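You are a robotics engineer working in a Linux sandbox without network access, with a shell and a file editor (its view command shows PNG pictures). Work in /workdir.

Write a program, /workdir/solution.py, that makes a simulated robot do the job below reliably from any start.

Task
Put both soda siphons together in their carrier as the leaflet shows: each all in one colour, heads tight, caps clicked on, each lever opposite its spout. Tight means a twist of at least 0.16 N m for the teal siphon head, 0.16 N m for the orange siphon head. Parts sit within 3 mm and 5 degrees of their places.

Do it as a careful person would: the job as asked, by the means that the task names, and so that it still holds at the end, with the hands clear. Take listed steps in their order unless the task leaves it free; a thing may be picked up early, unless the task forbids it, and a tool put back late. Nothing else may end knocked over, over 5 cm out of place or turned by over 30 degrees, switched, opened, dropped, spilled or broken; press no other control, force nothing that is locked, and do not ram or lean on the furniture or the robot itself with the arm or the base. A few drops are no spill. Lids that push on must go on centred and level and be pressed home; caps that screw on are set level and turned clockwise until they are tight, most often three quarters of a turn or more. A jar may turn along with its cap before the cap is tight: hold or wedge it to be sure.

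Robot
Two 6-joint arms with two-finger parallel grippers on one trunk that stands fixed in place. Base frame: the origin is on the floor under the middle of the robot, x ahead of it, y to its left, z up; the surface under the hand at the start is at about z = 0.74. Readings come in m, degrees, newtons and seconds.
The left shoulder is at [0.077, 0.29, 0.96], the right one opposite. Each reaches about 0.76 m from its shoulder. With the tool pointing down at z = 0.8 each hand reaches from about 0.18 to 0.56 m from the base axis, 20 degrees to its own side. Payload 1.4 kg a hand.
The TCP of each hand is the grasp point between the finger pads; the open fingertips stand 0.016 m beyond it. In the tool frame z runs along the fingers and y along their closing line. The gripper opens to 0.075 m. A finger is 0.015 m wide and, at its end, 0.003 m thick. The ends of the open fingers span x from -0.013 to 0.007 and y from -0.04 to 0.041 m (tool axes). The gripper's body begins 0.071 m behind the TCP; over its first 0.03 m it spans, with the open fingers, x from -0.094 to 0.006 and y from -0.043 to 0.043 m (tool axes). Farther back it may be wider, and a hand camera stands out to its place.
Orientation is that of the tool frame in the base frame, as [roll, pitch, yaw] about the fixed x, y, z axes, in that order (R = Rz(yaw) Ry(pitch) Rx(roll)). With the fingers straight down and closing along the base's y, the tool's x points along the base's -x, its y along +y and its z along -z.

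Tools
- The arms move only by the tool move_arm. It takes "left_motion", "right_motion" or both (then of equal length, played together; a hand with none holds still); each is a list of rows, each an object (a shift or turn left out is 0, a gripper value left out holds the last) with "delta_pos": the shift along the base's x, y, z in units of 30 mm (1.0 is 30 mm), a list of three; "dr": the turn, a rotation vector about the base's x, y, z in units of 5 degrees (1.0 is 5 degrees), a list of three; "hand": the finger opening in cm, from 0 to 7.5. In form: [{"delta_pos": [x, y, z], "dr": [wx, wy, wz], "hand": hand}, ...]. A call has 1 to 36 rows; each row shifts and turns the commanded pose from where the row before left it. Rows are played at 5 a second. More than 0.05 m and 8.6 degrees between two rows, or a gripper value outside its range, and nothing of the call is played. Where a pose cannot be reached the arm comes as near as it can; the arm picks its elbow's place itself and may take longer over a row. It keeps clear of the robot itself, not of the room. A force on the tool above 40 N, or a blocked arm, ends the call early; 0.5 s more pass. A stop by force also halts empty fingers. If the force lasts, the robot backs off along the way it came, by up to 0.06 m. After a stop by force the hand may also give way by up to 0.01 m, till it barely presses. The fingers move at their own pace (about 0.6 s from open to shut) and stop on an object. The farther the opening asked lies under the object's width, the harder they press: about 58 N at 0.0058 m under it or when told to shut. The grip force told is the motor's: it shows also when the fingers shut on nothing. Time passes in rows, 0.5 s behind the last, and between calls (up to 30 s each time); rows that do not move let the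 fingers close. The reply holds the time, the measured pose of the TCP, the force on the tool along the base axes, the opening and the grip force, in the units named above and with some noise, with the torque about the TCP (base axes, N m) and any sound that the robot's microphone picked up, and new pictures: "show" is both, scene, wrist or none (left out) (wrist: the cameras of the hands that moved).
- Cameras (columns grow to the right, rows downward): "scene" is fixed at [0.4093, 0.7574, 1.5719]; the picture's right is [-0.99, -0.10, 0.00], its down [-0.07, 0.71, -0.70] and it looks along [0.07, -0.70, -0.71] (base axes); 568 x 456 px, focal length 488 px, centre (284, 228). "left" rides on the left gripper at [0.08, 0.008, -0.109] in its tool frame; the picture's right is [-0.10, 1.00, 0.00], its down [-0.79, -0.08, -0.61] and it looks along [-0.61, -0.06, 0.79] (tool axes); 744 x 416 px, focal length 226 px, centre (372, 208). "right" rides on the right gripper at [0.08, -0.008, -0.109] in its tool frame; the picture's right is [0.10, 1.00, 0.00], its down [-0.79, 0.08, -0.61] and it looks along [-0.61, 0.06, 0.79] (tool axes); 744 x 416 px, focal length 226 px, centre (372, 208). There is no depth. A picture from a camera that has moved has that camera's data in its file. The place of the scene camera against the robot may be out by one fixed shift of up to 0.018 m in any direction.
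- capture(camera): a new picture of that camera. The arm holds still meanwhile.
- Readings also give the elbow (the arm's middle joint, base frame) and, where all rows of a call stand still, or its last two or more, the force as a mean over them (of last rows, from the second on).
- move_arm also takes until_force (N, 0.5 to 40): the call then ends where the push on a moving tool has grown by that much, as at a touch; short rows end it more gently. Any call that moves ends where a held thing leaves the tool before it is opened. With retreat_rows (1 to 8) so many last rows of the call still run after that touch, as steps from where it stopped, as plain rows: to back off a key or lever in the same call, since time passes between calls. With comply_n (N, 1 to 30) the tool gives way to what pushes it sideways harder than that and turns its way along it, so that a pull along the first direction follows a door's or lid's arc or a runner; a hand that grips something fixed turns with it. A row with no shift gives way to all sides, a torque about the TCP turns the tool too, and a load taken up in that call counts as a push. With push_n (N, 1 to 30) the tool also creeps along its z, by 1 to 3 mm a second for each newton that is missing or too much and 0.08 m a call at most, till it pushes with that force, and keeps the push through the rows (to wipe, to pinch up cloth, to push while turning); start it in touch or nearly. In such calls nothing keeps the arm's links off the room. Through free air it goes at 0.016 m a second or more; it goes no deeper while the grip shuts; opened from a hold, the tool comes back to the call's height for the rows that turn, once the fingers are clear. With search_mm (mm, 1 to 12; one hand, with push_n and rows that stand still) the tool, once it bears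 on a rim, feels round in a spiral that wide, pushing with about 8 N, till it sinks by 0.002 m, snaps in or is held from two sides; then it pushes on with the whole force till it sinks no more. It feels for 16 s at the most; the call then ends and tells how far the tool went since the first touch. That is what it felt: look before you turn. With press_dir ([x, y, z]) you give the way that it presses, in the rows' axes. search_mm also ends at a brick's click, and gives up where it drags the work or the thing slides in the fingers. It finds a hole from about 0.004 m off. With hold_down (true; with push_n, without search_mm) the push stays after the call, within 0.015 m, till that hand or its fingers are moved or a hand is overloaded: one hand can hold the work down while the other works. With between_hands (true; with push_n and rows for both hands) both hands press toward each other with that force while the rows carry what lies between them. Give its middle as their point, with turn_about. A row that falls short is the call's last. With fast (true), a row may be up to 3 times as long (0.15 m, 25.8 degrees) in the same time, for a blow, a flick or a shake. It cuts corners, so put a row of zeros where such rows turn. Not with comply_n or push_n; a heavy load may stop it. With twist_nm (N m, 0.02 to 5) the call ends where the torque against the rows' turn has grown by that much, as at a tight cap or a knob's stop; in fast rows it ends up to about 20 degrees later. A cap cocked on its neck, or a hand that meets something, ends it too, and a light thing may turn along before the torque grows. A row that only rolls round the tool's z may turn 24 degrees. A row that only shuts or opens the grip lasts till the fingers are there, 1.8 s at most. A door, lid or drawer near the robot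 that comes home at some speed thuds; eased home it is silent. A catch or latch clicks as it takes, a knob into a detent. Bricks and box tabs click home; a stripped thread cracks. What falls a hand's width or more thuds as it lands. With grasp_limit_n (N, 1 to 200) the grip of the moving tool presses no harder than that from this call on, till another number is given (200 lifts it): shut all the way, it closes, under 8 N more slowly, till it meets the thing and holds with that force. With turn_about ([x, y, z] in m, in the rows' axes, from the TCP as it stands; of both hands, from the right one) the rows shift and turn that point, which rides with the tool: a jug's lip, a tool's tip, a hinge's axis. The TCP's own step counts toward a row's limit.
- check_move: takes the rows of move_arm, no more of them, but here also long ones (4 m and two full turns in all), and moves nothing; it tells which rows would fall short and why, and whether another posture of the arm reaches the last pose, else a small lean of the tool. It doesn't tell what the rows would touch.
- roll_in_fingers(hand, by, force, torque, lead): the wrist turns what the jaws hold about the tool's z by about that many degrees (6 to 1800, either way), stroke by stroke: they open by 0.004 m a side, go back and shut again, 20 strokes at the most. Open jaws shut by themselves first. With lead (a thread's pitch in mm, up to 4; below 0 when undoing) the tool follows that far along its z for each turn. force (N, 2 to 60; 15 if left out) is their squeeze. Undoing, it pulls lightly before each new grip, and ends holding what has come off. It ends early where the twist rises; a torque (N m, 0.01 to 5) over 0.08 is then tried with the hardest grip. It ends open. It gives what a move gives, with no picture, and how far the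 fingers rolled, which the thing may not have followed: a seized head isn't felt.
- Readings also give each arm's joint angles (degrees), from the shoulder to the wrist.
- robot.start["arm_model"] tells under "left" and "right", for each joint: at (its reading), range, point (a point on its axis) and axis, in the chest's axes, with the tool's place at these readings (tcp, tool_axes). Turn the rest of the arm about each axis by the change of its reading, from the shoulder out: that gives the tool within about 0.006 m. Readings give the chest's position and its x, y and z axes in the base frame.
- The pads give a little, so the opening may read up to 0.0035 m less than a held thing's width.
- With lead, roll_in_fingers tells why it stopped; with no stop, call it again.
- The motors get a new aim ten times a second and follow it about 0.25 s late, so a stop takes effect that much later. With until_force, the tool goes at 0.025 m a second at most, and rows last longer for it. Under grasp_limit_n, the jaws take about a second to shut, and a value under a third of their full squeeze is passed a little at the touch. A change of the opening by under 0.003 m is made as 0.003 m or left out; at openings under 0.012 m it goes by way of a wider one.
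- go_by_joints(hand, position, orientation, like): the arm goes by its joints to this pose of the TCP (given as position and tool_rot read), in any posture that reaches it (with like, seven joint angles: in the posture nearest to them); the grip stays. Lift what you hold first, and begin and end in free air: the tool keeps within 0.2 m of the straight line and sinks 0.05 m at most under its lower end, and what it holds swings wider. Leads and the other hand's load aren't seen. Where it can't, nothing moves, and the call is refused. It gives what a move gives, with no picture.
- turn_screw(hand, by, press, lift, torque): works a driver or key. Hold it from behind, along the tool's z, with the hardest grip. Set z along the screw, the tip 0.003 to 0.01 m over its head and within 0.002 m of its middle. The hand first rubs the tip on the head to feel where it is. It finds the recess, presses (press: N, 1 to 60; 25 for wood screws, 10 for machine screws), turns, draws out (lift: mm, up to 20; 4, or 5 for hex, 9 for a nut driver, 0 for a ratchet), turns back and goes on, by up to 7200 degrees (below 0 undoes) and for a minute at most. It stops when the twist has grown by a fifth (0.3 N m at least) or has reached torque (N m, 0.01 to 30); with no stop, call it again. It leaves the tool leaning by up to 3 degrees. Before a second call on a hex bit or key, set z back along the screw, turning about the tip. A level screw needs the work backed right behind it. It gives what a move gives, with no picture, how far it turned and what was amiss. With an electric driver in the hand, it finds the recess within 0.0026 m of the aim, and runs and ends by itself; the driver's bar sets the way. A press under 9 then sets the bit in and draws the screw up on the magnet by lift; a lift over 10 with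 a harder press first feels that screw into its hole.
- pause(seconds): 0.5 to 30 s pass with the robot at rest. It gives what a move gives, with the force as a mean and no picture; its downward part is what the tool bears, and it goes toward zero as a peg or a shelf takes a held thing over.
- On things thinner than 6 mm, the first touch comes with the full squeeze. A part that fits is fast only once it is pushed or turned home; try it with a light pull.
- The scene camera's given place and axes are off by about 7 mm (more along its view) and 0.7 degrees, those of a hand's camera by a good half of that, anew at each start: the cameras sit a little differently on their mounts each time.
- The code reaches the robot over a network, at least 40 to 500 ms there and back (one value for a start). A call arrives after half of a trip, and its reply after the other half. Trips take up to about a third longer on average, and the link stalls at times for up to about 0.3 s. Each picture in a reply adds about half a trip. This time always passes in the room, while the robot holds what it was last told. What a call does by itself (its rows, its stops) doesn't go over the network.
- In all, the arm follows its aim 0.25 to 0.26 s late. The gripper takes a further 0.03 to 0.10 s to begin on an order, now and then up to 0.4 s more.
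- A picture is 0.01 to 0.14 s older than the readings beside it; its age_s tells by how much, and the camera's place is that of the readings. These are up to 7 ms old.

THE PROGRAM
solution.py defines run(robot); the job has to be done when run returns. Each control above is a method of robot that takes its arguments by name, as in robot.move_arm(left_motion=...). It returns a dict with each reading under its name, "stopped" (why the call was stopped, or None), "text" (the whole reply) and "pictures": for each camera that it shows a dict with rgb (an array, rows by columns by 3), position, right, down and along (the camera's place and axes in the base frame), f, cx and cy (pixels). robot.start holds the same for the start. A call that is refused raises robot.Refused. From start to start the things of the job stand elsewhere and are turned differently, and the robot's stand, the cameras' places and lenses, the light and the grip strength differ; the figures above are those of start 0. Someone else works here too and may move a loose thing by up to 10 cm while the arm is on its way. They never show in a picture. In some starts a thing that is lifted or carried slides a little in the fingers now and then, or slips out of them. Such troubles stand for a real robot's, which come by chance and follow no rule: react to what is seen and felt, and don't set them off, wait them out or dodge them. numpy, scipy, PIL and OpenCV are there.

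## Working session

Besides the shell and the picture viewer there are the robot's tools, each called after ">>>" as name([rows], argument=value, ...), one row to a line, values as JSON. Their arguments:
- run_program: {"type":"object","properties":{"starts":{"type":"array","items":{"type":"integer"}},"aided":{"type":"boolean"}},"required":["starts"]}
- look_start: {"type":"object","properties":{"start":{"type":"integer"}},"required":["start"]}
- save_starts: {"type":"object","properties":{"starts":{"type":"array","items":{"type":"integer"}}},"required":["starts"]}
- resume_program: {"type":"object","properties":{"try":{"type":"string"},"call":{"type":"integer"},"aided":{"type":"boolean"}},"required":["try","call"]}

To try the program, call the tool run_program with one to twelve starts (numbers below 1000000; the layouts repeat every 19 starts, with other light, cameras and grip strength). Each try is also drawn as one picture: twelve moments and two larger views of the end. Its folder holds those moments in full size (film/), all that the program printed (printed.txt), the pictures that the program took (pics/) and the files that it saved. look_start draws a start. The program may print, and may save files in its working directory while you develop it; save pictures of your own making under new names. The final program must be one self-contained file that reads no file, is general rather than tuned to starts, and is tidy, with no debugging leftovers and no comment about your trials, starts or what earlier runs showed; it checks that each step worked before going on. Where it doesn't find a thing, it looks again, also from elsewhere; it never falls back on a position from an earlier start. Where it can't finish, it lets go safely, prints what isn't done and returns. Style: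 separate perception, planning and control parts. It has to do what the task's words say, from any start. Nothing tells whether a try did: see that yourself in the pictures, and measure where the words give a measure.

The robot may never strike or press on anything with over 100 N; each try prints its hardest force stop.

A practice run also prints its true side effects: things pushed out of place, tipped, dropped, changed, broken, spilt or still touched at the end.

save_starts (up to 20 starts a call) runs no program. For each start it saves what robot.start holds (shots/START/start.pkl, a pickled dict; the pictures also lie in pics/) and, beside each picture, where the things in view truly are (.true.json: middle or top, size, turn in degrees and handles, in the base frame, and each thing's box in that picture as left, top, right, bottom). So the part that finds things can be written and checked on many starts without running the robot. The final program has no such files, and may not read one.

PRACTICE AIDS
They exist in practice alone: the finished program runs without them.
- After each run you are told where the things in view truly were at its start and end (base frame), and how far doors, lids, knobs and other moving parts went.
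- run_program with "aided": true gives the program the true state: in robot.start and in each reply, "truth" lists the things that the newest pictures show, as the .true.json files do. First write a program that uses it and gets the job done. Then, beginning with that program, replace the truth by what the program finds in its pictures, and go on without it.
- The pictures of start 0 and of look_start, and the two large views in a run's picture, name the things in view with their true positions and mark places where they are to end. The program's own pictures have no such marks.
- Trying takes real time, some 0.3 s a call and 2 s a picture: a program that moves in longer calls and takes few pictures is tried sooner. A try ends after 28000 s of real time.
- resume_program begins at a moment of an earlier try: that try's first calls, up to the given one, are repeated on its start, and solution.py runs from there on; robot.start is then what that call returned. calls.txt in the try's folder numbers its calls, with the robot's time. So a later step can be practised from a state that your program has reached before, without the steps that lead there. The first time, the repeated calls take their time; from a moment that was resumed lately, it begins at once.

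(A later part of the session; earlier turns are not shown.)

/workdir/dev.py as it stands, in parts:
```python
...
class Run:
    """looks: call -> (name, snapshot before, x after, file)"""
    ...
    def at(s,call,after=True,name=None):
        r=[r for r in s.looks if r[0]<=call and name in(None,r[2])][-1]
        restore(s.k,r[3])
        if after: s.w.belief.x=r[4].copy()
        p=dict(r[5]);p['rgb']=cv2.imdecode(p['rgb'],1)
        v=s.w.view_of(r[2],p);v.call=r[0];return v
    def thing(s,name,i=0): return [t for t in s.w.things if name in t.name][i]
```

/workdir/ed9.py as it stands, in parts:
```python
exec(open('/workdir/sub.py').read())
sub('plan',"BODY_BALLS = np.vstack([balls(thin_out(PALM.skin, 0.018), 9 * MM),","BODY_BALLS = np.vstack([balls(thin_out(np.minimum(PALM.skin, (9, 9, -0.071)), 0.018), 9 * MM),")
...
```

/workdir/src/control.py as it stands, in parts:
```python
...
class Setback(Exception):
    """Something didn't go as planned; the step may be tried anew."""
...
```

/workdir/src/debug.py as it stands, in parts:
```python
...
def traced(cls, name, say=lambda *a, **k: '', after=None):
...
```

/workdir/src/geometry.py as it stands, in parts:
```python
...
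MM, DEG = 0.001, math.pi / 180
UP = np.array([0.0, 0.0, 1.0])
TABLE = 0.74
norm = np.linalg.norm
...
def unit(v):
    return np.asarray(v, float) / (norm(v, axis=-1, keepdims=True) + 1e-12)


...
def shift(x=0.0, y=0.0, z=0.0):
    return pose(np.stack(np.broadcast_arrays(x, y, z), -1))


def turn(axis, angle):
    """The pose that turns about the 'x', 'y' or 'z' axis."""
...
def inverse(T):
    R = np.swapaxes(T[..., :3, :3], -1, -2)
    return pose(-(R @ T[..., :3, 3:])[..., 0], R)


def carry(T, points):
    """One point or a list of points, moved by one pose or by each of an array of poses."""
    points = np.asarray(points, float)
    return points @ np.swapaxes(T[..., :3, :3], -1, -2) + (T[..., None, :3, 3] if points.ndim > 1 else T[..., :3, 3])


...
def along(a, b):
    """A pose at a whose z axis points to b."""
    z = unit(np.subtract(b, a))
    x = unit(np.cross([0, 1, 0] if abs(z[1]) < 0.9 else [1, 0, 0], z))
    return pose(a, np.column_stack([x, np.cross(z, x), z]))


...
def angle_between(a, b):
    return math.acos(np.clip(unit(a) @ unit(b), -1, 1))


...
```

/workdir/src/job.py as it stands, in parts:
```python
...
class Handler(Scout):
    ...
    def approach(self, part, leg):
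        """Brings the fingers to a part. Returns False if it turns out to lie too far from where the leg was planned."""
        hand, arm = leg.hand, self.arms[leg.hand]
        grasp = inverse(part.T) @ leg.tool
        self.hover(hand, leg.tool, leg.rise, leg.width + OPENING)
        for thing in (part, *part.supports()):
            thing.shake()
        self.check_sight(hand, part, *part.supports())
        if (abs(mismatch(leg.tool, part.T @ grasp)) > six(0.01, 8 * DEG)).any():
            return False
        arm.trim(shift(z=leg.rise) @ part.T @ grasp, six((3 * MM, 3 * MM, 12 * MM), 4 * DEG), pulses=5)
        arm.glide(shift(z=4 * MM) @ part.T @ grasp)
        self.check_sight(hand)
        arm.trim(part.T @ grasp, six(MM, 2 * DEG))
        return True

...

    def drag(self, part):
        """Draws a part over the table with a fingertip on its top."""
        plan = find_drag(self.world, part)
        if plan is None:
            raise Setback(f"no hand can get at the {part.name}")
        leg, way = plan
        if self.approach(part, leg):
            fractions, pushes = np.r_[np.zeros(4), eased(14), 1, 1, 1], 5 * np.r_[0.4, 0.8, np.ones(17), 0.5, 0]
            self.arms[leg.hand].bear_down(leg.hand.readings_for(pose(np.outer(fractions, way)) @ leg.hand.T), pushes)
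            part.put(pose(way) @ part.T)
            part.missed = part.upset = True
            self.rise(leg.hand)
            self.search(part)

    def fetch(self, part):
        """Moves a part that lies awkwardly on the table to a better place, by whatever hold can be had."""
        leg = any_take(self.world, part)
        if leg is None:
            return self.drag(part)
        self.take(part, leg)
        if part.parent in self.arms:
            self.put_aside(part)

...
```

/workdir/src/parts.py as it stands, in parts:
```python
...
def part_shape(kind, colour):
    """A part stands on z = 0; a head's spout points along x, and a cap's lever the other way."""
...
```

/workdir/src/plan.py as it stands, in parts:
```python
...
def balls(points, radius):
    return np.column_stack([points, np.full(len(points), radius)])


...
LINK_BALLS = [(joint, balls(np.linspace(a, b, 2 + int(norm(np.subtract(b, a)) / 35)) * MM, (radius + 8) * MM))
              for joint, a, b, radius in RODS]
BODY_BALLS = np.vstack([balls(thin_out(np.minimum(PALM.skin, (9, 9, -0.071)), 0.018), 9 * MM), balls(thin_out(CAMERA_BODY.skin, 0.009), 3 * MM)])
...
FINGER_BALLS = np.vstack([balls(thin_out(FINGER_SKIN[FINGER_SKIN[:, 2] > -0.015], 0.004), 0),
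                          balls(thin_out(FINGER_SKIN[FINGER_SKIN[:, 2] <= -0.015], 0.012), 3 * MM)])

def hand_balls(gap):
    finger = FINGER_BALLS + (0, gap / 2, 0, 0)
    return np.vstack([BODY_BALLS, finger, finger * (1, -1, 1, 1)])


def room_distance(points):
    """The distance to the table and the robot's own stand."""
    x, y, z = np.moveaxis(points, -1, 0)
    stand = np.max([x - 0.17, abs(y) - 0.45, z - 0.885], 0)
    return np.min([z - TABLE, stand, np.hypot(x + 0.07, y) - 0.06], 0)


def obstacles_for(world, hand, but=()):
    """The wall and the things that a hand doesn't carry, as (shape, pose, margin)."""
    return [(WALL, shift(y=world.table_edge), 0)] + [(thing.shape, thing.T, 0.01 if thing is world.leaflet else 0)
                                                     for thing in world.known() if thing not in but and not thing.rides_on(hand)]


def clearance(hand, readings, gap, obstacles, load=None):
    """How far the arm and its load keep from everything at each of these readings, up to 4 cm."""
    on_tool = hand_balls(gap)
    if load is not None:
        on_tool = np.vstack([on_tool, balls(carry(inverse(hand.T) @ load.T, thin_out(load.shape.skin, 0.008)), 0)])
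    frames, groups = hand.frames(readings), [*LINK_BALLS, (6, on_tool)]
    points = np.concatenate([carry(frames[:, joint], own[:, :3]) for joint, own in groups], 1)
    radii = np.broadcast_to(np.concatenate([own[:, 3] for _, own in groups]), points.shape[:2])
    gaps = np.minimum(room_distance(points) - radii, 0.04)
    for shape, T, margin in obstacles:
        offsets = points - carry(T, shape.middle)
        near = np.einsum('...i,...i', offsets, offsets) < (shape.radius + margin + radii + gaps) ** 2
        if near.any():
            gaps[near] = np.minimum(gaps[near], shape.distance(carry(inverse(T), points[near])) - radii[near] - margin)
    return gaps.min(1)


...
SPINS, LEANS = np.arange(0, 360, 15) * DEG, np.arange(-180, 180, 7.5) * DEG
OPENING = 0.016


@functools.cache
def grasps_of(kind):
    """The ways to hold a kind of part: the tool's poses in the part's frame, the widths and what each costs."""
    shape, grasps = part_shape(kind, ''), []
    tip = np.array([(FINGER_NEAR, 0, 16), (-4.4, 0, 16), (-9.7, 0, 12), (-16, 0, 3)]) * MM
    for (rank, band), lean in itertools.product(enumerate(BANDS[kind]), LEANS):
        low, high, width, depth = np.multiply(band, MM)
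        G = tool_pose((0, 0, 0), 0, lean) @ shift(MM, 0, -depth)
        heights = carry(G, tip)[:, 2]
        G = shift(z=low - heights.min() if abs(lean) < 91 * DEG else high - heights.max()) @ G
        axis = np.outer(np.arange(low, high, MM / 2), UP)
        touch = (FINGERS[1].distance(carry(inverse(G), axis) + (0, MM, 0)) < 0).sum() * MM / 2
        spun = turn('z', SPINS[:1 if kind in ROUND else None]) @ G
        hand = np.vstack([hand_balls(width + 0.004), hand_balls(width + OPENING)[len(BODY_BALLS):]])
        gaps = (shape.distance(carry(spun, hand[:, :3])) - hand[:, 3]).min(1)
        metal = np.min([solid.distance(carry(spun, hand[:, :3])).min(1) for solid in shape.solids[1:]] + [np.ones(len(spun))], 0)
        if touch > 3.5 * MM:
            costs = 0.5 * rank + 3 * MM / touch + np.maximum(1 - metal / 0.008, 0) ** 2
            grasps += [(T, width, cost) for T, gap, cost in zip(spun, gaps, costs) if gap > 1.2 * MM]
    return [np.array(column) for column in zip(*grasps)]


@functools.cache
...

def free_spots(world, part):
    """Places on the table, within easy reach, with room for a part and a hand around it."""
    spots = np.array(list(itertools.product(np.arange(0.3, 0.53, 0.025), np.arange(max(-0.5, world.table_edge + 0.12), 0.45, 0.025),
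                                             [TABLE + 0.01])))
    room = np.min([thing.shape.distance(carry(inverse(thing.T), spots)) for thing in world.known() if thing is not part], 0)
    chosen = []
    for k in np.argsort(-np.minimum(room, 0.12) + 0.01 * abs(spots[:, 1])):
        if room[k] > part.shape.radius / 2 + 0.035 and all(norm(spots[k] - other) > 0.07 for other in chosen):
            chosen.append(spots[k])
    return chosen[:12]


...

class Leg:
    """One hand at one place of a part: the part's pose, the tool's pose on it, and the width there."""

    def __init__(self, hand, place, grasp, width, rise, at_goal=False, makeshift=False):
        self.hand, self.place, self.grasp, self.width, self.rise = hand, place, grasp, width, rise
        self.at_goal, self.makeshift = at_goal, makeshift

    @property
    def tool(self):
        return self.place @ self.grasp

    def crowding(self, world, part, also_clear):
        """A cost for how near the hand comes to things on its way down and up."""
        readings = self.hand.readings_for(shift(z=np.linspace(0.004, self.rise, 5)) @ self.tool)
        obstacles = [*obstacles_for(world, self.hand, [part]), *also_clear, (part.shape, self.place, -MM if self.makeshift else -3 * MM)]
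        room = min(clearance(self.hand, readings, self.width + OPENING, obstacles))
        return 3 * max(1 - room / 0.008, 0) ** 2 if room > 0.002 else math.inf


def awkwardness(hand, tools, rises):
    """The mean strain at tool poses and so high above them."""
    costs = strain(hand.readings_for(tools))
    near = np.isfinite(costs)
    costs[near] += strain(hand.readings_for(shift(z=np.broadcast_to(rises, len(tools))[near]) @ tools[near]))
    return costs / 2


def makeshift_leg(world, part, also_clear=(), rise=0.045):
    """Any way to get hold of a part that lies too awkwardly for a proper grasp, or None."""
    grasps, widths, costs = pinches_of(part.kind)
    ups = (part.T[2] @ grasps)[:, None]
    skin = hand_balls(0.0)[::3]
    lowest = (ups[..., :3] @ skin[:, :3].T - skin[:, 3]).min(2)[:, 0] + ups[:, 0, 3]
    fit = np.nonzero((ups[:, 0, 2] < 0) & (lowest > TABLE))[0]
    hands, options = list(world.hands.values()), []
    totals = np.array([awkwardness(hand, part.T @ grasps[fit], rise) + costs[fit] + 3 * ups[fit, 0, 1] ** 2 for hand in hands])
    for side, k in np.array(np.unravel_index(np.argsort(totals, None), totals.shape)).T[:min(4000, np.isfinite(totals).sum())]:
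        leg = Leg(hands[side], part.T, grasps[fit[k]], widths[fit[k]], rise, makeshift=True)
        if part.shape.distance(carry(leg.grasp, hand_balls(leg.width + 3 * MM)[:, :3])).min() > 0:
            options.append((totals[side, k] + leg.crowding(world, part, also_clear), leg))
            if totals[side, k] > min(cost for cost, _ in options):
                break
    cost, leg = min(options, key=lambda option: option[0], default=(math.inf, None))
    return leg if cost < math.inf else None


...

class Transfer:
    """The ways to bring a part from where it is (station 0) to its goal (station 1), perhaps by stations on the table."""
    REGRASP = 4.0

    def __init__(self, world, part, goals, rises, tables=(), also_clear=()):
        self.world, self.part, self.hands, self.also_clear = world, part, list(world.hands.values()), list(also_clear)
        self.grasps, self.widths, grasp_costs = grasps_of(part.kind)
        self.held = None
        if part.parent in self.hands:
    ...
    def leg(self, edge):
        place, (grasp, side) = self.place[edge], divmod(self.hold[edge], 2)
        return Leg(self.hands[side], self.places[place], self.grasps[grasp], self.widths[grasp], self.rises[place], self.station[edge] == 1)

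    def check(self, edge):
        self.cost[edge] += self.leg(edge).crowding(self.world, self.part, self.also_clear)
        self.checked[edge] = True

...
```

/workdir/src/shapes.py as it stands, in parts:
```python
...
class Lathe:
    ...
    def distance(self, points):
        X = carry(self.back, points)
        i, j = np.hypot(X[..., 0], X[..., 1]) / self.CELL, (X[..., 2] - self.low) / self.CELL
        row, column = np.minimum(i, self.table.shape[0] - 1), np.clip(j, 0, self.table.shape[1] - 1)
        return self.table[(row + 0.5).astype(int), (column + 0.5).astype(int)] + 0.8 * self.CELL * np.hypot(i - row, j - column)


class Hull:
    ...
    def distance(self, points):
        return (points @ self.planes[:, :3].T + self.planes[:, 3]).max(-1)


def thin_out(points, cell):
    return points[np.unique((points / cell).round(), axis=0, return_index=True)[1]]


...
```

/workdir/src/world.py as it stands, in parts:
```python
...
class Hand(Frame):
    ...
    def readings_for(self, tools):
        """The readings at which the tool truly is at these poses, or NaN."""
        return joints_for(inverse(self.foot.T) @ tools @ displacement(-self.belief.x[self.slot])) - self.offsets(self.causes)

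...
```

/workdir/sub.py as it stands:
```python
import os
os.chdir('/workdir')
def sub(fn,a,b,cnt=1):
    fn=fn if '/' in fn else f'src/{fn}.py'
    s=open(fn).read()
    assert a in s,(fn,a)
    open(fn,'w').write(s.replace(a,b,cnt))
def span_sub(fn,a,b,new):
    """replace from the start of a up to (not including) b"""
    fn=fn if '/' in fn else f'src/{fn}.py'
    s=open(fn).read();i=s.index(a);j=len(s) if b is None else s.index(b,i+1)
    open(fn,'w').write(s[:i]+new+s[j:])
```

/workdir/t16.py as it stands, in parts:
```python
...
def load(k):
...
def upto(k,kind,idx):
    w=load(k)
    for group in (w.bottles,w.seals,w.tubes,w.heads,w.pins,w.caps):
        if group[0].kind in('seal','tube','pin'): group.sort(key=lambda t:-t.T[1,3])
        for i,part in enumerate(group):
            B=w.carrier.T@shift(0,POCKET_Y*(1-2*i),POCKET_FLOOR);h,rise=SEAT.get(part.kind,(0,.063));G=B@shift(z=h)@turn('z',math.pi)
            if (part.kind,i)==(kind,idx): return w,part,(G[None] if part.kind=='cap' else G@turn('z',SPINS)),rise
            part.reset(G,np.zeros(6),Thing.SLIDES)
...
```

```bash
cd /workdir && cat src/debug.py && cat t50.py && cat t49.py && cat t16.py && cat build.py
```

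```text
# ---- development only
import pickle, time, traceback, sys, os, json
np.set_printoptions(precision=2, suppress=True, linewidth=200)
DEV = json.load(open('/workdir/dev.json'))
class Log:
    f = open('log.txt', 'w', buffering=1); data = open('log.pkl', 'wb'); calls = 0; clock = 0; depth = 0; worker = None; looks = 0
def note(*a): print(f'{Log.calls:4d} {Log.clock:6.1f} ' + '  ' * Log.depth + ' '.join(str(x) for x in a), file=Log.f)
def record(*a): pickle.dump((Log.calls, *a), Log.data); Log.data.flush()
def mmdeg(v): return np.array2string(np.asarray(v) / six(MM, DEG), precision=1, floatmode='fixed')
def snapshot(k):
    w = k.world; frames = [w.cameras['scene'], *w.things, *w.hands.values()]
    return dict(x=w.belief.x.copy(), P=w.belief.P.copy(), balances=w.balances, edge=w.table_edge,
                things=[dict(local=t.local, parent=None if t.parent is None else frames.index(t.parent), found=t.found, missed=t.missed, upset=t.upset, play=t.play) for t in w.things],
                steps=[(st.tries, {n: v for n, v in st.action.args[0].__dict__.items() if not isinstance(v, (Thing, Joint))}, w.things.index(getattr(st.action.args[0], 'part', w.carrier))) for st in getattr(k, 'all_steps', [])],
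                cams={n: c.local for n, c in w.cameras.items()},
                hands={s: dict(reading=h.reading, causes=h.causes, gap=h.gap, last_way=h.last_way) for s, h in w.hands.items()},
                arms={h.side: {n: np.copy(v) if isinstance(v, np.ndarray) else v for n, v in a.__dict__.items() if n not in ('robot', 'world', 'hand')} for h, a in k.arms.items()})
def restore(k, s):
    w = k.world; frames = [w.cameras['scene'], *w.things, *w.hands.values()]
    w.belief.x, w.belief.P, w.balances = s['x'].copy(), s['P'].copy(), s['balances']
    w.table_edge = s.get('edge', -0.7)
    for t, d in zip(w.things, s['things']):
        t.__dict__.update(d); t.parent = None if d['parent'] is None else frames[d['parent']]
    for n, c in w.cameras.items(): c.local = s['cams'][n]
    for st, (tries, d, i) in zip(k.steps() if s.get('steps') else [], s.get('steps', [])):
        st.tries = tries; st.action.args[0].__dict__.update(d)
        if hasattr(st.action.args[0], 'part'): st.action.args[0].part = w.things[i]
    for n, h in w.hands.items():
        h.__dict__.update(s['hands'][n]); k.arms[h].__dict__.update({a: b for a, b in s['arms'][n].items() if a != 'burden' and not (a in ('leads', 'kicks') and abs(b).max() < 0.2)})
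def records(run):
    f = open(f'/workdir/runs/{run}/log.pkl', 'rb')
    while True:
        try: yield pickle.load(f)
        except Exception: return
class Spy:
    def __init__(s, robot): s.robot, s.start, s.Refused, s.truth = robot, robot.start, robot.Refused, None
    def __getattr__(s, name):
        def call(**k):
            out = getattr(s.robot, name)(**k)
            Log.calls += 1; Log.clock = out.get('clock', Log.clock); s.truth = out.get('truth', s.truth)
            extra = [l for l in out['text'].split('\n') if l and not l.startswith(('left_', 'right_', 'chest', 'clock', 'left joints', 'right joints', 'stops so far'))]
            extra = [l for l in extra if not l.startswith('truth')]
            if extra and name != 'capture': note('  TEXT', extra)
            record('call', name, k, {n: v for n, v in out.items() if n != 'pictures'})
            return out
        return call
def traced(cls, name, say=lambda *a, **k: '', after=None):
    f = getattr(cls, name)
    def g(*a, **k):
        s = say(*a, **k)
        if s is not None: note(name, s)
        Log.depth += s is not None
        try: r = f(*a, **k)
        except Setback as e:
            if not hasattr(e, 'told'): e.told = 1; note('SETBACK', e)
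            raise
        finally: Log.depth -= s is not None
        if after: after(r, *a, **k)
        return r
    setattr(cls, name, g)
def legsay(k, part, leg): return f'{part.name} {leg.hand.side} lean {math.degrees(math.acos(-leg.grasp[2, 2])):.0f} at {leg.place[:3, 3]} q {np.round(leg.hand.readings_for(leg.tool) / DEG)}'
_view_of = World.view_of
def view_of(w, name, picture):
    v = _view_of(w, name, picture); v.picture = picture; return v
World.view_of = view_of
_track = World.track
def track(w, view):
    before = snapshot(Log.worker); c0 = view.camera.T; T0 = {t: inverse(c0) @ t.T for t in w.known()}
    r = _track(w, view)
    record('look', view.name, before, w.belief.x.copy(), {**view.picture, 'rgb': cv2.imencode('.png', view.picture['rgb'])[1]})
    c1 = view.camera.T
    jump = lambda t: norm(carry(T0[t], t.shape.middle) - carry(inverse(c1), t.middle)) / MM
    note('look', view.name, 'cam', '%.1fmm %.2fdeg' % (norm(c1[:3, 3] - c0[:3, 3]) / MM, norm(rotation_vector(c1 @ inverse(c0))) / DEG),
         ' '.join(f'{t.colour[0]}{t.kind}:{s.length:.0f}/{10 * min(s.coloured, .94):.0f}{10 * min(s.edged, .94):.0f}' + (f'^{jump(t):.1f}' if jump(t) > 1 else '') for t, s in r.items() if s.length > 25),
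         *[f'MISSED:{t.name}' for t in w.known() if t.missed])
    return r
World.track = track
_run, _pulse = Arm.run, Arm.pulse
def run_(a, path, *x, **k):
    q0 = a.hand.reading; leads = a.leads.copy(); _run(a, path, *x, **k)
    record('run', a.hand.side, q0, path, a.hand.reading, leads, a.burden[2])
    note('run', a.hand.side, len(path), 'rows miss', np.round((a.hand.reading - path[-1]) / DEG, 1), mmdeg(mismatch(forward(path[-1]), forward(a.hand.reading))))
def pulse_(a, turns):
    q0 = a.hand.reading; kicks = a.kicks.copy(); _pulse(a, turns)
    record('pulse', a.hand.side, q0, turns, a.hand.reading, kicks, a.leads.copy(), a.burden[2])
    if DEV.get('pulses'): note('pulse', turns / DEG, '->', (a.hand.reading - q0) / DEG)
Arm.run, Arm.pulse = run_, pulse_
_trim = Arm.trim
def trim_(a, tool, tolerance, point=None, axes=np.eye(3), **k):
    n = Log.calls; held = np.zeros(3) if point is None else carry(inverse(a.hand.T), point)
    e = lambda: mmdeg(a.error(tool, carry(a.hand.T, held), tolerance, axes)[0] * tolerance)
    e0 = e(); r = _trim(a, tool, tolerance, point, axes, **k); note('trim', Log.calls - n, 'calls', e0, '->', e(), r); return r
Arm.trim = trim_
traced(Arm, 'fingers', lambda *a, **k: None, lambda r, a, *x, **k: note('fingers', x, f'{a.hand.gap / MM:.1f}'))
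traced(Handler, 'take', legsay); traced(Handler, 'set_down', legsay); traced(Handler, 'recover'); traced(Handler, 'put_aside'); traced(Handler, 'fetch', lambda k, p: p.name); traced(Handler, 'drag', lambda k, p: p.name)
traced(Scout, 'shows_in', lambda k, p, s, *a: f'{p.name} in {s.name}', lambda r, *a: note('shows', r))
traced(Scout, 'search', lambda k, t: t.name); traced(Scout, 'park', lambda k, h: h.side); traced(Scout, 'survey', after=lambda r, k: compare(k))
traced(Scout, 'watch', lambda k, h, *a, **kw: h.side, lambda r, k, h, p, **kw: note('watching', r, 'from', (h.camera.T[:3, 3] - p.mean(0)) / MM))
traced(Finder, 'candidates', lambda *a: None, lambda r, f, t, *a: note('find', t.name, [f'{a:.2f}/{math.degrees(angle_between(T[:3, 2], UP)):.0f}' for T, a, v in r], r[0][0][:3, 3] if r else None))
traced(Finder, 'trial', lambda *a: None, lambda r, f, t, T, v: note('trial', f'{r:.2f}', T[:3, 2]))
traced(Fitter, 'look_at_joint', lambda *a: None, lambda r, k, h, j, *a: note('OFFSET', mmdeg(j.offset()), '+-', mmdeg(j.part.doubt(j.base, j.part.T[:3, 3]))))
traced(Fitter, 'line_up', lambda k, h, j, *a: f'{h.side} q {np.round(h.reading / DEG)}')
traced(Fitter, 'enter', lambda *a: '', lambda r, k, h, j, *a: note('entered', mmdeg(j.offset())))
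traced(Fitter, 'push_home', lambda *a: '', lambda r, k, h, j, *a: note('home', mmdeg(j.offset())))
traced(Fitter, 'confirm', lambda *a: '', lambda r, k, j, *a: note('confirmed', r, mmdeg(j.offset()), [(t['centre'], t['tilt'], t['yaw'], t['foot_top_z'][0]) for t in k.robot.truth or [] if t['name'].endswith(j.part.kind) and norm(np.array(t['centre'][:2]) - j.part.T[:2, 3]) < 0.045]))
traced(Assembler, 'stroke', lambda *a, **kw: None, lambda r, k, t, s, angle, push, **kw: note('STROKE', f'{angle / DEG:.0f} push {push} Mz {r:.2f} turned {t.turned / DEG:.0f} height {t.height() / MM:.1f} spin {heading(t.head.T[:2, 0]) / DEG:.0f}', yaws(k, t.head.colour)))
traced(Assembler, 'sweep_for', lambda *a: None, lambda s, *a: note('sweep', s.hand.side, s.first / DEG, s.last / DEG))
_check_spin = Scout.check_spin
def check_spin(k, t, n):
    T = t.T; r = _check_spin(k, t, n); d = heading((inverse(T) @ t.T)[:2, 0]) / DEG
    note('RESPUN', t.name, round(d, 1), 'now', round((heading(t.T[:2, 0]) / DEG + 270) % 360 - 180, 1), r, yaws(k, t.colour))
    return r
Scout.check_spin = check_spin
def yaws(k, colour): return [(t['name'].split()[-1], t['yaw'], t['foot_top_z'][0]) for t in k.robot.truth or [] if t['name'] in (colour + ' siphon head', colour + ' siphon bottle')]
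def compare(k): note('FOUND', f'edge {k.world.table_edge:.3f} vs {k.world.carrier.T[1, 3] - 0.64:.3f}', *[f'{t.colour[0]}{t.kind}' + (np.array2string(t.middle[:2], precision=3) if t.found else '??') for t in k.world.things])
_steps = Assembler.steps
def steps_(k):
    if not hasattr(k, 'all_steps'): k.all_steps = _steps(k)
    return k.all_steps
Assembler.steps = steps_
_attempt = Assembler.attempt
def attempt_(k, action, recovering):
    f = getattr(action, 'func', action); a = getattr(action, 'args', ()); what = a and (getattr(a[0], 'part', None) or a[0].head)
    name = f.__name__ + (' ' + what.name if what else '')
    if f.__name__ == 'g': name = 'survey'
    if name in ('survey', 'clear_the_way') and DEV.get('resume'): return True
    record('step', name, snapshot(k)); note('STEP', name)
    if DEV.get('stop') and DEV['stop'].replace('_', ' ') in name: raise SystemExit
    def action(action=action):
        try: action()
        except ValueError: note('VALUEERROR', traceback.format_exc()); raise
    Log.depth = 1; r = _attempt(k, action, recovering); Log.depth = 0; Log.last = name
    Log.setbacks = getattr(Log, 'setbacks', 0) + (not r)
    if Log.setbacks >= int(DEV.get('setbacks', 99)): raise SystemExit
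    return r
Assembler.attempt = attempt_
def layout(robot):
    mine = {t['name']: t['centre'] for t in robot.start.get('truth') or []}
    for k in range(19):
        for t in json.load(open(f'/workdir/shots/{k}/pics/000_scene.true.json'))['things']:
            if 'carrier' in t['name'] and t['name'] in mine and norm(np.subtract(t['centre'], mine[t['name']])) < 0.001: return k
_take = Handler.take
def take_(k, part, leg):
    _take(k, part, leg); key = f'{layout(k.robot)}:{part.kind}'
    if key in DEV.get('drop', '').split(',') and part.parent in k.arms and not hasattr(Log, 'dropped'):
        Log.dropped = True; arm, hand = k.arms[leg.hand], leg.hand; gap = arm.grip_gap; note('DROPPING', part.name)
        if part.kind == 'tube': arm.glide(shift(-0.02, 0.09 * np.sign(hand.T[1, 3] - k.world.carrier.T[1, 3])) @ hand.T)
        arm.fingers(hand.gap + 0.01); arm.fingers(0, 20); arm.grip_gap = gap; arm.check_grip()
Handler.take = take_
_init = Scout.__init__
def init_(k, robot):
    Log.worker = k; _init(k, robot)
Scout.__init__ = init_
def resumed(robot):
    """The assembler as it was at that call of that run."""
    name, call = DEV['resume'].split(':'); call = int(call); start = snap = None
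    for r in records(name):
        if r[1] == 'start': start = r[2]
        if r[0] <= call and r[1] in ('look', 'step', 'mark'): snap = r[3] if r[1] == 'look' else r[-1]; at = r[0]
    now, robot.start = robot.start, start; record('start', start)
    k = Assembler(robot); restore(k, snap); Log.calls, Log.clock = call, now['clock']; robot.truth = now.get('truth')
    note('RESUMED', name, call, 'snapshot of', at, [np.round((h.joints_in(now) - h.reading) / DEG, 1) for h in k.arms])
    return k
def mark(k, label=''): note('MARK', label); record('mark', label, snapshot(k))
def truth(k, *names):
    for t in k.robot.truth or []:
        if any(n in t['name'] for n in names): note('TRUTH', t['name'], t['centre'], 'yaw', t['yaw'], 'tilt', t['tilt'], t['foot_top_z'], {n: v for n, v in t.items() if n not in ('name', 'centre', 'yaw', 'tilt', 'foot_top_z', 'size')})
_main = run
def run(robot):
    t0 = time.time(); robot = Spy(robot); note('BEGIN', time.strftime('%X'), os.getcwd(), 'layout', layout(robot))
    try:
        if DEV.get('resume'): k = resumed(robot)
        else: record('start', robot.start); k = None
        if DEV.get('script'): exec(open('/workdir/' + DEV['script']).read(), globals()); script(k or Assembler(robot))
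        elif k: k.work()
        else: _main(robot)
    except SystemExit: pass
    except Exception:
        s = traceback.format_exc(); note(s); print(s[-200:])
    note('END', time.strftime('%X'))
    print(f'{getattr(Log, "last", 0)}: {Log.calls} calls, {Log.clock:.0f} s, real {time.time() - t0:.0f} s, cpu {time.process_time():.0f} s, {__import__("resource").getrusage(0).ru_maxrss // 1024} MB')
exec(open('/workdir/t16.py').read().split('if __na'+'me__')[0])
def tell(w,part,tag):
    t0=time.time();leg=makeshift_leg(w,part);s=f'{tag} {part.name} {np.round(part.middle[:2],3)} {len(pinches_of(part.kind)[0])} {time.time()-t0:.1f}s {__import__("resource").getrusage(0).ru_maxrss // 1024}MB'
    if leg is None: print(s,'NONE');return
    T=leg.tool;c=carry(leg.grasp,(-MM,0,0.0115))
    print(s,leg.hand.side,f'tilt {angle_between(T[:3,2],-UP)/DEG:.0f} slant {math.degrees(math.asin(T[2,1])):.0f} width {leg.width/MM:.1f}','at',c/MM,'q',np.round(leg.hand.readings_for(T)/DEG),flush=True)
if __name__=='__main__':
  w=load(18);tell(w,max(w.pins,key=lambda p:p.T[0,3]),18)
  r=Run('027_start37');r.at(28);tell(r.w,r.thing('pin',0),37)
  r=Run('027_start33');r.at(28);tell(r.w,r.thing('orange cap',0),33)
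  for k,kind,i in ((14,'cap',1),(3,'head',1),(8,'head',1),(13,'head',1),(16,'cap',1),(16,'cap',0)):
    w,part,goals,rise=upto(k,kind,i);tell(w,part,k)
exec(open('/workdir/dev.py').read())
def explore(run,call,name,i,zs,width):
    r=Run(run);r.at(call);w=r.w;part=r.thing(name,i);print(run,part.name,part.T[:3,3],'lever',heading(-part.T[:2,0])/DEG)
    obs=obstacles_for(w,None,[part]);res=[]
    for hand in w.hands.values():
        b0=heading(part.T[:3,3]-hand.foot.T[:3,3])
        B,L,R,Z,D=np.array(list(itertools.product(range(-40,41,8),range(20,91,4),range(-120,121,8),zs,(8,12,15)))).T.astype(float)
        tools=tool_pose(part.T[:3,3]+Z[:,None]*MM*UP,b0+B*DEG,L*DEG,R*DEG)@shift(MM,0,-D*MM)
        q=hand.readings_for(tools);ok=np.nonzero(np.isfinite(strain(q,2*DEG)))[0]
        sk=hand_balls(width+0.008);low=((tools[ok,2,:3]@sk[:,:3].T)-sk[:,3]).min(1)+tools[ok,2,3]-TABLE;ok=ok[low>0.001]
        for batch in np.array_split(ok,1+len(ok)//300):
            if len(batch):
                c=clearance(hand,q[batch],width+0.008,obs)
                res+=[(abs(math.degrees(math.asin(tools[k,2,1]))),hand.side,B[k],L[k],R[k],Z[k],D[k],round(cc/MM,1),np.round(q[k]/DEG)) for k,cc in zip(batch,c) if cc>0.002]
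    res.sort(key=lambda x:x[0]);print(len(res))
    for z in zs:
        for x in [x for x in res if x[5]==z][:3]: print('  slant %.0f'%x[0],*x[1:])
explore('027_start37',28,'pin',0,(22,26,30),0.018)
explore('027_start33',28,'orange cap',0,(12,16,20,24),0.038)
exec(open('/workdir/dev.py').read())
SEAT={'seal':(.148,.035),'tube':(.033,.155),'head':(.145,.05),'pin':(.181,.045),'cap':(.1913,.05)}
def load(k):
    st=pickle.load(open(f'shots/{k}/start.pkl','rb'));TR={}
    for n in('scene','left','right'):
        for t in json.load(open(f'shots/{k}/pics/000_{n}.true.json'))['things']: TR[t['name'],tuple(t['centre'])]=t
    w=World(st);seed(w,TR.values())
    if not w.leaflet.found:
        V=[w.view_of(n,st['pictures'][n]) for n in w.cameras]
        for v in V: w.remember(v)
        w.leaflet.reset(Finder(w,V).leaflet_pose(),np.zeros(6),Thing.SLIDES)
    return w
def upto(k,kind,idx):
    w=load(k)
    for group in (w.bottles,w.seals,w.tubes,w.heads,w.pins,w.caps):
        if group[0].kind in('seal','tube','pin'): group.sort(key=lambda t:-t.T[1,3])
        for i,part in enumerate(group):
            B=w.carrier.T@shift(0,POCKET_Y*(1-2*i),POCKET_FLOOR);h,rise=SEAT.get(part.kind,(0,.063));G=B@shift(z=h)@turn('z',math.pi)
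            if (part.kind,i)==(kind,idx): return w,part,(G[None] if part.kind=='cap' else G@turn('z',SPINS)),rise
            part.reset(G,np.zeros(6),Thing.SLIDES)
def why(T,station,n=6):
    w=T.world;E=np.nonzero(T.station==station)[0];print('  station',station,len(E),'edges');res=[]
    for e in E[np.argsort(T.cost[E])][:150]:
        leg=T.leg(e);R=leg.hand.readings_for(shift(z=np.linspace(0.004,leg.rise,4))@leg.tool)
        c={t.name:clearance(leg.hand,R,leg.width+OPENING,[(t.shape,t.T,0.01 if t is w.leaflet else 0)]).min() for t in w.known() if t is not T.part}
        c['room']=clearance(leg.hand,R,leg.width+OPENING,[]).min()-1e-6;c['self']=clearance(leg.hand,R,leg.width+OPENING,[(T.part.shape,leg.place,-0.003)]).min()
        m=min(c,key=c.get);res.append((c[m],m,leg))
    for c,m,leg in sorted(res,key=lambda r:-r[0])[:n]: print(f'    {c/MM:.1f} {m}',leg.hand.side,f'lean {math.degrees(math.acos(-leg.grasp[2,2])):.0f} tilt {angle_between(leg.tool[:3,2],-UP)/DEG:.0f} bearing {heading(leg.tool[:2,2])/DEG:.0f}',np.round(leg.hand.readings_for(leg.tool)/DEG))
if __name__=='__main__':
  for k,kind,i,s in ((3,'cap',1,1),(10,'cap',0,1),(3,'head',1,0),(13,'head',1,0),(14,'cap',1,0),(5,'cap',0,0),(8,'head',1,0),(18,'pin',0,0)):
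    w,part,goals,rise=upto(k,kind,i)
    print(k,part.name,np.round(part.middle,3),'axis',part.T[:3,2],'x',part.T[:3,0],'carrier',w.carrier.T[:2,3],'leaflet',w.leaflet.T[:2,3],heading(w.leaflet.T[:2,0])/DEG)
    why(Transfer(w,part,goals,(0.045,rise)),s,4)
import sys,json
N='geometry shapes parts view world find plan control job'.split()
final=sys.argv[1:]==['final']
if not final:
    N.append('debug');json.dump({a.split('=')[0]:a.split('=')[1] for a in sys.argv[1:]},open('/workdir/dev.json','w'))
open('/workdir/solution.py','w').write('\n\n'.join(open(f'/workdir/src/{n}.py').read() for n in N))
```

```bash
cd /workdir && cat > ed10.py <<'EOF'
exec(open('/workdir/sub.py').read())
span_sub('plan', 'def hand_balls(gap):', 'def room_distance', '''def hand_balls(gap):
    """The hand's balls at one gap of its fingers, or at each of many."""
    finger = FINGER_BALLS + np.multiply.outer(gap, [(0, 0.5, 0, 0)])
    return np.concatenate([np.broadcast_to(BODY_BALLS, np.shape(gap) + BODY_BALLS.shape), finger, finger * (1, -1, 1, 1)], -2)


''')
span_sub('plan', '    on_tool = hand_balls(gap)', '    gaps = np.minimum(room_distance', '''    frames, groups = hand.frames(readings), [*LINK_BALLS, (6, hand_balls(gap))]
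    if load is not None:
        groups.append((6, balls(carry(inverse(hand.T) @ load.T, thin_out(load.shape.skin, 0.008)), 0)))
    points = np.hstack([carry(frames[:, joint], own[..., :3]) for joint, own in groups])
    radii = np.hstack([own[..., 3] + np.zeros((len(frames), 1)) for _, own in groups])
''')
span_sub('plan', '@functools.cache\ndef pinches_of', 'def free_spots', '''@functools.cache
def chords_of(kind):
    """Pairs of spots on a part's skin that are about opposite: a frame between them with y along them, their distance, and a cost."""
    shape, ends = part_shape(kind, ''), []
    for solid in shape.solids:
        spots = thin_out(solid.skin, shape.radius / 14)
        normals = unit(np.column_stack([solid.distance(spots + step) - solid.distance(spots - step) for step in np.eye(3) * 1.2 * MM]))
        chords = spots[:, None] - spots
        square = (unit(chords) * normals[:, None]).sum(2)
        square, widths = np.minimum(square, square.T), norm(chords, axis=2)
        i, j = np.nonzero((square > 0.85) & (widths > 2.5 * MM) & (widths < 0.062))
        ends.append(np.column_stack([spots[i], spots[j], square[i, j]]))
    ends = np.vstack(ends)
    a, b, square = np.split(ends[np.argsort(-ends[:, 6])], [3, 6], 1)
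    unlike = np.unique(np.hstack([(a + b) * 3 / shape.radius, unit(a - b) * 5]).round(), axis=0, return_index=True)[1]
    middles = (a + b)[unlike] / 2
    frames = np.array([along(middle, spot) for middle, spot in zip(middles, a[unlike])]) @ turn('x', math.pi / 2)
    costs = 10 * (1 - square[unlike, 0]) + norm(middles - shape.solids[0].skin.mean(0), axis=1) / shape.radius
    return frames, norm(a - b, axis=1)[unlike], costs


''')
span_sub('plan', 'class Leg:', 'def awkwardness', '''def crowding(room):
    return 3 * np.maximum(1 - room / 0.008, 0) ** 2


class Leg:
    """One hand at one place of a part: the part's pose, the tool's pose on it, and the width there."""

    def __init__(self, hand, place, grasp, width, rise, at_goal=False, makeshift=False):
        self.hand, self.place, self.grasp, self.width, self.rise = hand, place, grasp, width, rise
        self.at_goal, self.makeshift = at_goal, makeshift
        self.gap = width + (PINCH_OPENING if makeshift else OPENING)

    @property
    def tool(self):
        return self.place @ self.grasp

    def cost(self, world, part, also_clear):
        """A cost for how near the hand comes to things on its way down and up."""
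        readings = self.hand.readings_for(shift(z=np.linspace(0.004, self.rise, 5)) @ self.tool)
        obstacles = [*obstacles_for(world, self.hand, [part]), *also_clear, (part.shape, self.place, -MM if self.makeshift else -3 * MM)]
        room = min(clearance(self.hand, readings, self.gap, obstacles))
        return crowding(room) if room > 0.002 else math.inf


''')
sub('plan', 'OPENING = 0.016', 'OPENING, PINCH_OPENING = 0.016, 0.011')
sub('plan', 'self.leg(edge).crowding(', 'self.leg(edge).cost(')
span_sub('plan', 'def makeshift_leg', 'class Transfer:', '''def pinch_costs(hand, part, grasps, widths, obstacles, rise):
    """What these makeshift grasps cost; those that come too near to things aren't ruled out yet, so that they can be bettered."""
    tools, skin = part.T @ grasps, hand_balls(0.0)[::3]
    lowest = (tools[:, 2, :3] @ skin[:, :3].T - skin[:, 3]).min(1) + tools[:, 2, 3]
    costs = np.where((tools[:, 2, 2] < 0) & (lowest > TABLE), 3 * tools[:, 2, 1] ** 2 + awkwardness(hand, tools, rise), np.inf)
    usable = np.nonzero(np.isfinite(costs))[0]
    for own in [usable[first:first + 400] for first in range(0, len(usable), 400)]:
        gaps = widths[own] + PINCH_OPENING
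        rooms = [clearance(hand, hand.readings_for(shift(z=0.004) @ tools[own]), gaps, obstacles)]
        for height, gap, spare in ((0, widths[own] + 3 * MM, 4 * MM), (0.008, gaps, 3 * MM), (0.018, gaps, 3 * MM)):
            fingers = hand_balls(gap)[:, len(BODY_BALLS):, :3]
            rooms.append(part.shape.distance(carry(inverse(part.T) @ shift(z=height) @ tools[own], fingers)).min(1) + spare)
        costs[own] += sum(crowding(room) + 3 * np.maximum(0.004 - room, 0) / MM for room in rooms)
    return costs


def makeshift_leg(world, part, also_clear=(), rise=0.045):
    """A way to pinch a part that lies too awkwardly for a proper grasp, or None. The best of many chance tries are varied in rounds."""
    frames, widths, chord_costs = chords_of(part.kind)
    chance, options = np.random.default_rng(0), []
    leeway = np.array([8 * DEG, 8 * DEG, 2.5 * MM, 2 * MM])  # how the pads may be turned and shifted against a chord
    for hand in world.hands.values():
        obstacles = [*obstacles_for(world, hand, [part]), *also_clear]
        chords = chance.integers(len(frames), size=30000)
        ways = np.column_stack([chance.uniform(0, 2 * math.pi, len(chords)), chance.normal(0, leeway / 2, (len(chords), 4))])
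        for kept in (60, 40, 30, 20, 10, 10):
            lean, tip, twist, aside, ahead = ways.T
            grasps = frames[chords] @ turn('y', lean) @ turn('x', tip) @ turn('z', twist) @ shift(MM + aside, 0, ahead - 0.0115)
            costs = chord_costs[chords] + ((ways[:, 1:] / leeway) ** 4).sum(1) + pinch_costs(hand, part, grasps, widths[chords], obstacles, rise)
            best = np.argsort(costs)[:kept]
            legs = [(costs[k], Leg(hand, part.T, grasps[k], widths[chords[k]], rise, makeshift=True)) for k in best if costs[k] < 15]
            chords = np.tile(chords[best], 15)
            ways = np.vstack([ways[best], chance.normal(np.tile(ways[best], (14, 1)), np.r_[4 * DEG, leeway / 3])])
        options += [(cost, leg) for cost, leg in legs if leg.cost(world, part, also_clear) < math.inf]
    return min(options, key=lambda option: option[0], default=(0, None))[1]


''')
span_sub('job', '    def drag(self, part):', '    def fetch', '')
sub('job', "            return self.drag(part)\n", "            part.missed = True\n            raise Setback(f'no hand can get at the {part.name}')\n")
sub('job', 'leg.rise, leg.width + OPENING)', 'leg.rise, leg.gap)')
sub('debug', "; traced(Handler, 'drag', lambda k, p: p.name)", '')
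EOF
python3 ed10.py && sed -i 's/pinches_of/chords_of/' t50.py && timeout 560 python3 t50.py
```

```text
18 brass pin [ 0.71 -0.13] 532 1.8s 290MB right tilt 45 slant -19 width 16.0 at [-1.29 -1.39 29.48] q [15. 75. 40. 19.  5. 32.]
37 brass pin [ 0.72 -0.12] 532 1.6s 480MB right tilt 41 slant -40 width 16.9 at [ 0.64 -3.44 27.93] q [14. 78. 37. 29. 17. 97.]
33 orange cap [ 0.75 -0.51] 2286 1.3s 480MB NONE
14 orange cap [ 0.76 -0.51] 2286 1.2s 480MB NONE
3 orange head [ 0.78 -0.18] 4430 1.5s 480MB right tilt 51 slant 42 width 39.5 at [4.71 8.42 7.85] q [   3.   81.   43.    4.    8. -113.]
8 orange head [ 0.64 -0.01] 4430 3.7s 480MB right tilt 48 slant -18 width 41.4 at [0.11 1.95 7.34] q [19. 72. 47. 22. 32. 59.]
13 orange head [ 0.73 -0.19] 4430 1.6s 480MB right tilt 57 slant -5 width 41.4 at [-0.77  1.92 28.94] q [ 13.  73.  53.  -2. -14.  -4.]
16 orange cap [ 0.64 -0.17] 2286 2.7s 480MB right tilt 39 slant 2 width 33.2 at [ 2.25  2.22 17.13] q [ 16.  65.  57.  25. -24. -36.]
16 teal cap [ 0.39 -0.03] 2286 7.3s 480MB right tilt 3 slant -0 width 33.6 at [-0.18  0.06 16.7 ] q [ 36.  53.  76.  49.  -2. -40.]
```

```bash
cd /workdir && cat > t51.py <<'EOF'
exec(open('/workdir/t16.py').read().split('if __na'+'me__')[0])
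import inspect
src=open('/workdir/src/plan.py').read()
s=src[src.index('def makeshift_leg'):src.index('class Transfer:')].replace("            chords = np.tile","            print(hand.side,kept,np.isfinite(costs).sum(),np.round(costs[best[:6]],1));LAST.append((hand,grasps[best],widths[chords[best]],ways[best],chord_costs[chords[best]],costs[best]))\n            chords = np.tile")
LAST=[];exec(s)
def show(w,part):
    makeshift_leg(w,part);hand,G,W,ways,cc,costs=LAST[-1]
    for g,wd,way,c,cost in zip(G,W,ways,cc,costs):
        T=part.T@g;q=hand.readings_for(T)
        rooms=[clearance(hand,hand.readings_for(shift(z=0.004)@T)[None],wd+PINCH_OPENING,obstacles_for(w,hand,[part]))[0]]+[part.shape.distance(carry(inverse(part.T)@shift(z=h)@T,hand_balls(gap)[len(BODY_BALLS):,:3])).min() for h,gap in((0,wd+.003),(.008,wd+.011),(.018,wd+.011))]
        print(f'{cost:.1f} chord {c:.1f} tilt {angle_between(T[:3,2],-UP)/DEG:.0f} slant {math.degrees(math.asin(T[2,1])):.0f} w {wd/MM:.1f}',carry(g,(-MM,0,.0115))/MM,way[1:]/[DEG,DEG,MM,MM],np.round(q/DEG),np.array(rooms)/MM,'awk',awkwardness(hand,T[None],.045))
if __name__=='__main__':
  r=Run('027_start33');r.at(28);show(r.w,r.thing('orange cap',0))
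  w,part,goals,rise=upto(14,'cap',1);show(w,part);print(part.T, w.table_edge)
EOF
timeout 560 python3 t51.py
```

```text
left 60 0 [inf inf inf inf inf inf]
left 40 0 [inf inf inf inf inf inf]
left 30 0 [inf inf inf inf inf inf]
left 20 0 [inf inf inf inf inf inf]
left 10 0 [inf inf inf inf inf inf]
left 10 0 [inf inf inf inf inf inf]
right 60 87 [39.7 40.5 41.4 45.1 49.  49. ]
right 40 678 [34.8 35.7 36.3 37.  37.9 38.3]
right 30 417 [30.9 30.9 31.5 31.7 32.2 32.3]
right 20 297 [29.1 29.1 29.6 29.6 29.9 30. ]
right 10 172 [26.7 27.1 27.4 27.8 28.3 28.4]
right 10 62 [26.1 26.6 26.7 26.9 27.1 27.4]
26.1 chord 1.2 tilt 47 slant -37 w 37.3 [ 1.07 -6.49 15.7 ] [-8.44 -5.21  2.58 -1.55] [-13.  85.  36.  11.  -7. 114.] [-0.74 -0.03  4.4   4.4 ] awk [2.2]
26.6 chord 1.2 tilt 46 slant -37 w 37.3 [ 1.26 -6.47 15.87] [-8.46 -4.55  2.74 -1.76] [-14.  85.  36.  12.  -5. 114.] [-0.65 -0.14  4.4   4.4 ] awk [2.25]
26.7 chord 1.2 tilt 47 slant -37 w 37.3 [ 0.44 -7.91 16.01] [-9.03 -4.43  1.52 -2.67] [-13.  85.  36.  11.  -9. 113.] [-0.41  0.14  5.2   5.2 ] awk [2.12]
26.9 chord 1.2 tilt 46 slant -37 w 37.3 [ 1.71 -6.9  16.68] [-8.4  -4.62  3.08 -2.78] [-14.  84.  36.  13.  -4. 115.] [0.18 0.14 5.2  5.2 ] awk [2.29]
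27.1 chord 1.2 tilt 46 slant -37 w 37.3 [ 1.34 -6.94 16.19] [-9.44 -2.76  2.73 -2.25] [-13.  86.  32.  14.  -8. 112.] [-0.34 -0.14  4.8   4.8 ] awk [2.3]
27.4 chord 1.2 tilt 45 slant -39 w 37.3 [ 0.9  -7.01 15.7 ] [-7.42 -2.8   1.98 -2.09] [-15.  83.  37.  12.  -1. 114.] [-1.26  0.14  4.4   4.4 ] awk [2.1]
27.4 chord 1.2 tilt 46 slant -38 w 37.3 [ 1.5  -6.41 16.  ] [-8.12 -3.5   2.96 -1.91] [-14.  84.  36.  12.  -4. 113.] [-0.74 -0.14  4.4   4.4 ] awk [2.16]
27.8 chord 1.2 tilt 44 slant -37 w 37.3 [ 1.38 -6.38 15.85] [-8.84 -2.83  2.75 -1.9 ] [-15.  86.  31.  17.  -1. 114.] [-0.71 -0.14  4.4   4.4 ] awk [2.74]
27.8 chord 1.2 tilt 46 slant -37 w 37.3 [ 1.64 -6.29 16.07] [-9.12 -3.14  3.2  -1.86] [-14.  86.  33.  15.  -5. 113.] [-0.45 -0.14  4.8   4.8 ] awk [2.42]
28.0 chord 1.2 tilt 45 slant -38 w 37.3 [ 1.35 -6.75 15.98] [-8.32 -1.74  2.55 -2.23] [-15.  85.  33.  16.  -1. 113.] [-0.85 -0.14  4.4   4.4 ] awk [2.37]
left 60 0 [inf inf inf inf inf inf]
left 40 0 [inf inf inf inf inf inf]
left 30 0 [inf inf inf inf inf inf]
left 20 0 [inf inf inf inf inf inf]
left 10 0 [inf inf inf inf inf inf]
left 10 0 [inf inf inf inf inf inf]
right 60 74 [40.6 41.4 46.2 50.6 51.6 52.3]
right 40 691 [38.3 38.4 39.2 39.6 39.6 40.2]
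right 30 460 [36.5 37.1 37.2 37.2 37.2 37.3]
right 20 308 [34.9 35.1 35.3 35.3 35.6 35.6]
right 10 232 [34.2 34.3 34.5 34.6 34.9 34.9]
right 10 110 [33.  33.7 33.8 34.  34.  34.2]
33.0 chord 1.7 tilt 52 slant -46 w 33.2 [ -1.55 -11.92  15.23] [-7.41 -3.52  0.68 -2.38] [-14.  79.  49.  -1.  -0. 113.] [-2.2 -0.3  2.8  2.8] awk [1.25]
33.7 chord 1.7 tilt 52 slant -47 w 33.2 [ -1.05 -12.09  15.66] [-6.92 -2.73  1.04 -2.93] [-15.  79.  50.  -1.   2. 112.] [-1.93 -0.14  3.2   3.2 ] awk [1.2]
33.8 chord 1.7 tilt 51 slant -47 w 33.2 [ -0.81 -11.61  15.57] [-6.7  -2.48  1.27 -2.71] [-16.  79.  49.   1.   7. 113.] [-2.01 -0.3   2.4   2.4 ] awk [1.38]
34.0 chord 1.7 tilt 49 slant -45 w 33.2 [ -0.67 -11.69  15.93] [-9.84 -2.38  1.6  -2.96] [-15.  80.  45.   6.   1. 112.] [-1.04 -0.71  4.    4.  ] awk [1.32]
34.0 chord 1.7 tilt 50 slant -45 w 33.2 [ -0.96 -11.92  15.8 ] [-9.42 -2.53  1.3  -2.9 ] [-14.  80.  46.   4.  -1. 111.] [-1.29 -0.71  4.    4.  ] awk [1.21]
34.2 chord 1.7 tilt 49 slant -46 w 33.2 [ -1.28 -11.67  15.31] [-8.16 -1.51  0.78 -2.43] [-16.  80.  46.   5.   7. 113.] [-1.99 -0.7   2.8   2.8 ] awk [1.39]
34.3 chord 1.7 tilt 49 slant -45 w 33.2 [ -1.15 -11.92  15.61] [-8.38 -4.13  0.85 -2.82] [-16.  79.  47.   4.   6. 115.] [-1.5 -0.7  3.2  3.2] awk [1.64]
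34.3 chord 1.7 tilt 50 slant -46 w 33.2 [ -1.59 -11.9   15.21] [-8.09 -2.69  0.44 -2.38] [-16.  79.  47.   4.   6. 113.] [-2.07 -0.7   2.8   2.8 ] awk [1.43]
34.5 chord 1.7 tilt 49 slant -47 w 33.2 [ -0.99 -11.3   15.26] [-7.55  0.13  1.08 -2.33] [-17.  80.  44.   8.  12. 113.] [-2.14 -0.71  2.4   2.4 ] awk [1.46]
34.5 chord 1.7 tilt 52 slant -49 w 33.2 [ -1.08 -11.8   15.39] [-6.49 -0.41  1.11 -2.55] [-15.  79.  50.  -2.   1. 110.] [-2.44 -0.42  2.8   2.8 ] awk [0.92]
[[-0.59  0.81  0.    0.75]
 [-0.81 -0.59  0.   -0.52]
 [ 0.    0.    1.    0.74]
 [ 0.    0.    0.    1.  ]] -0.77
```

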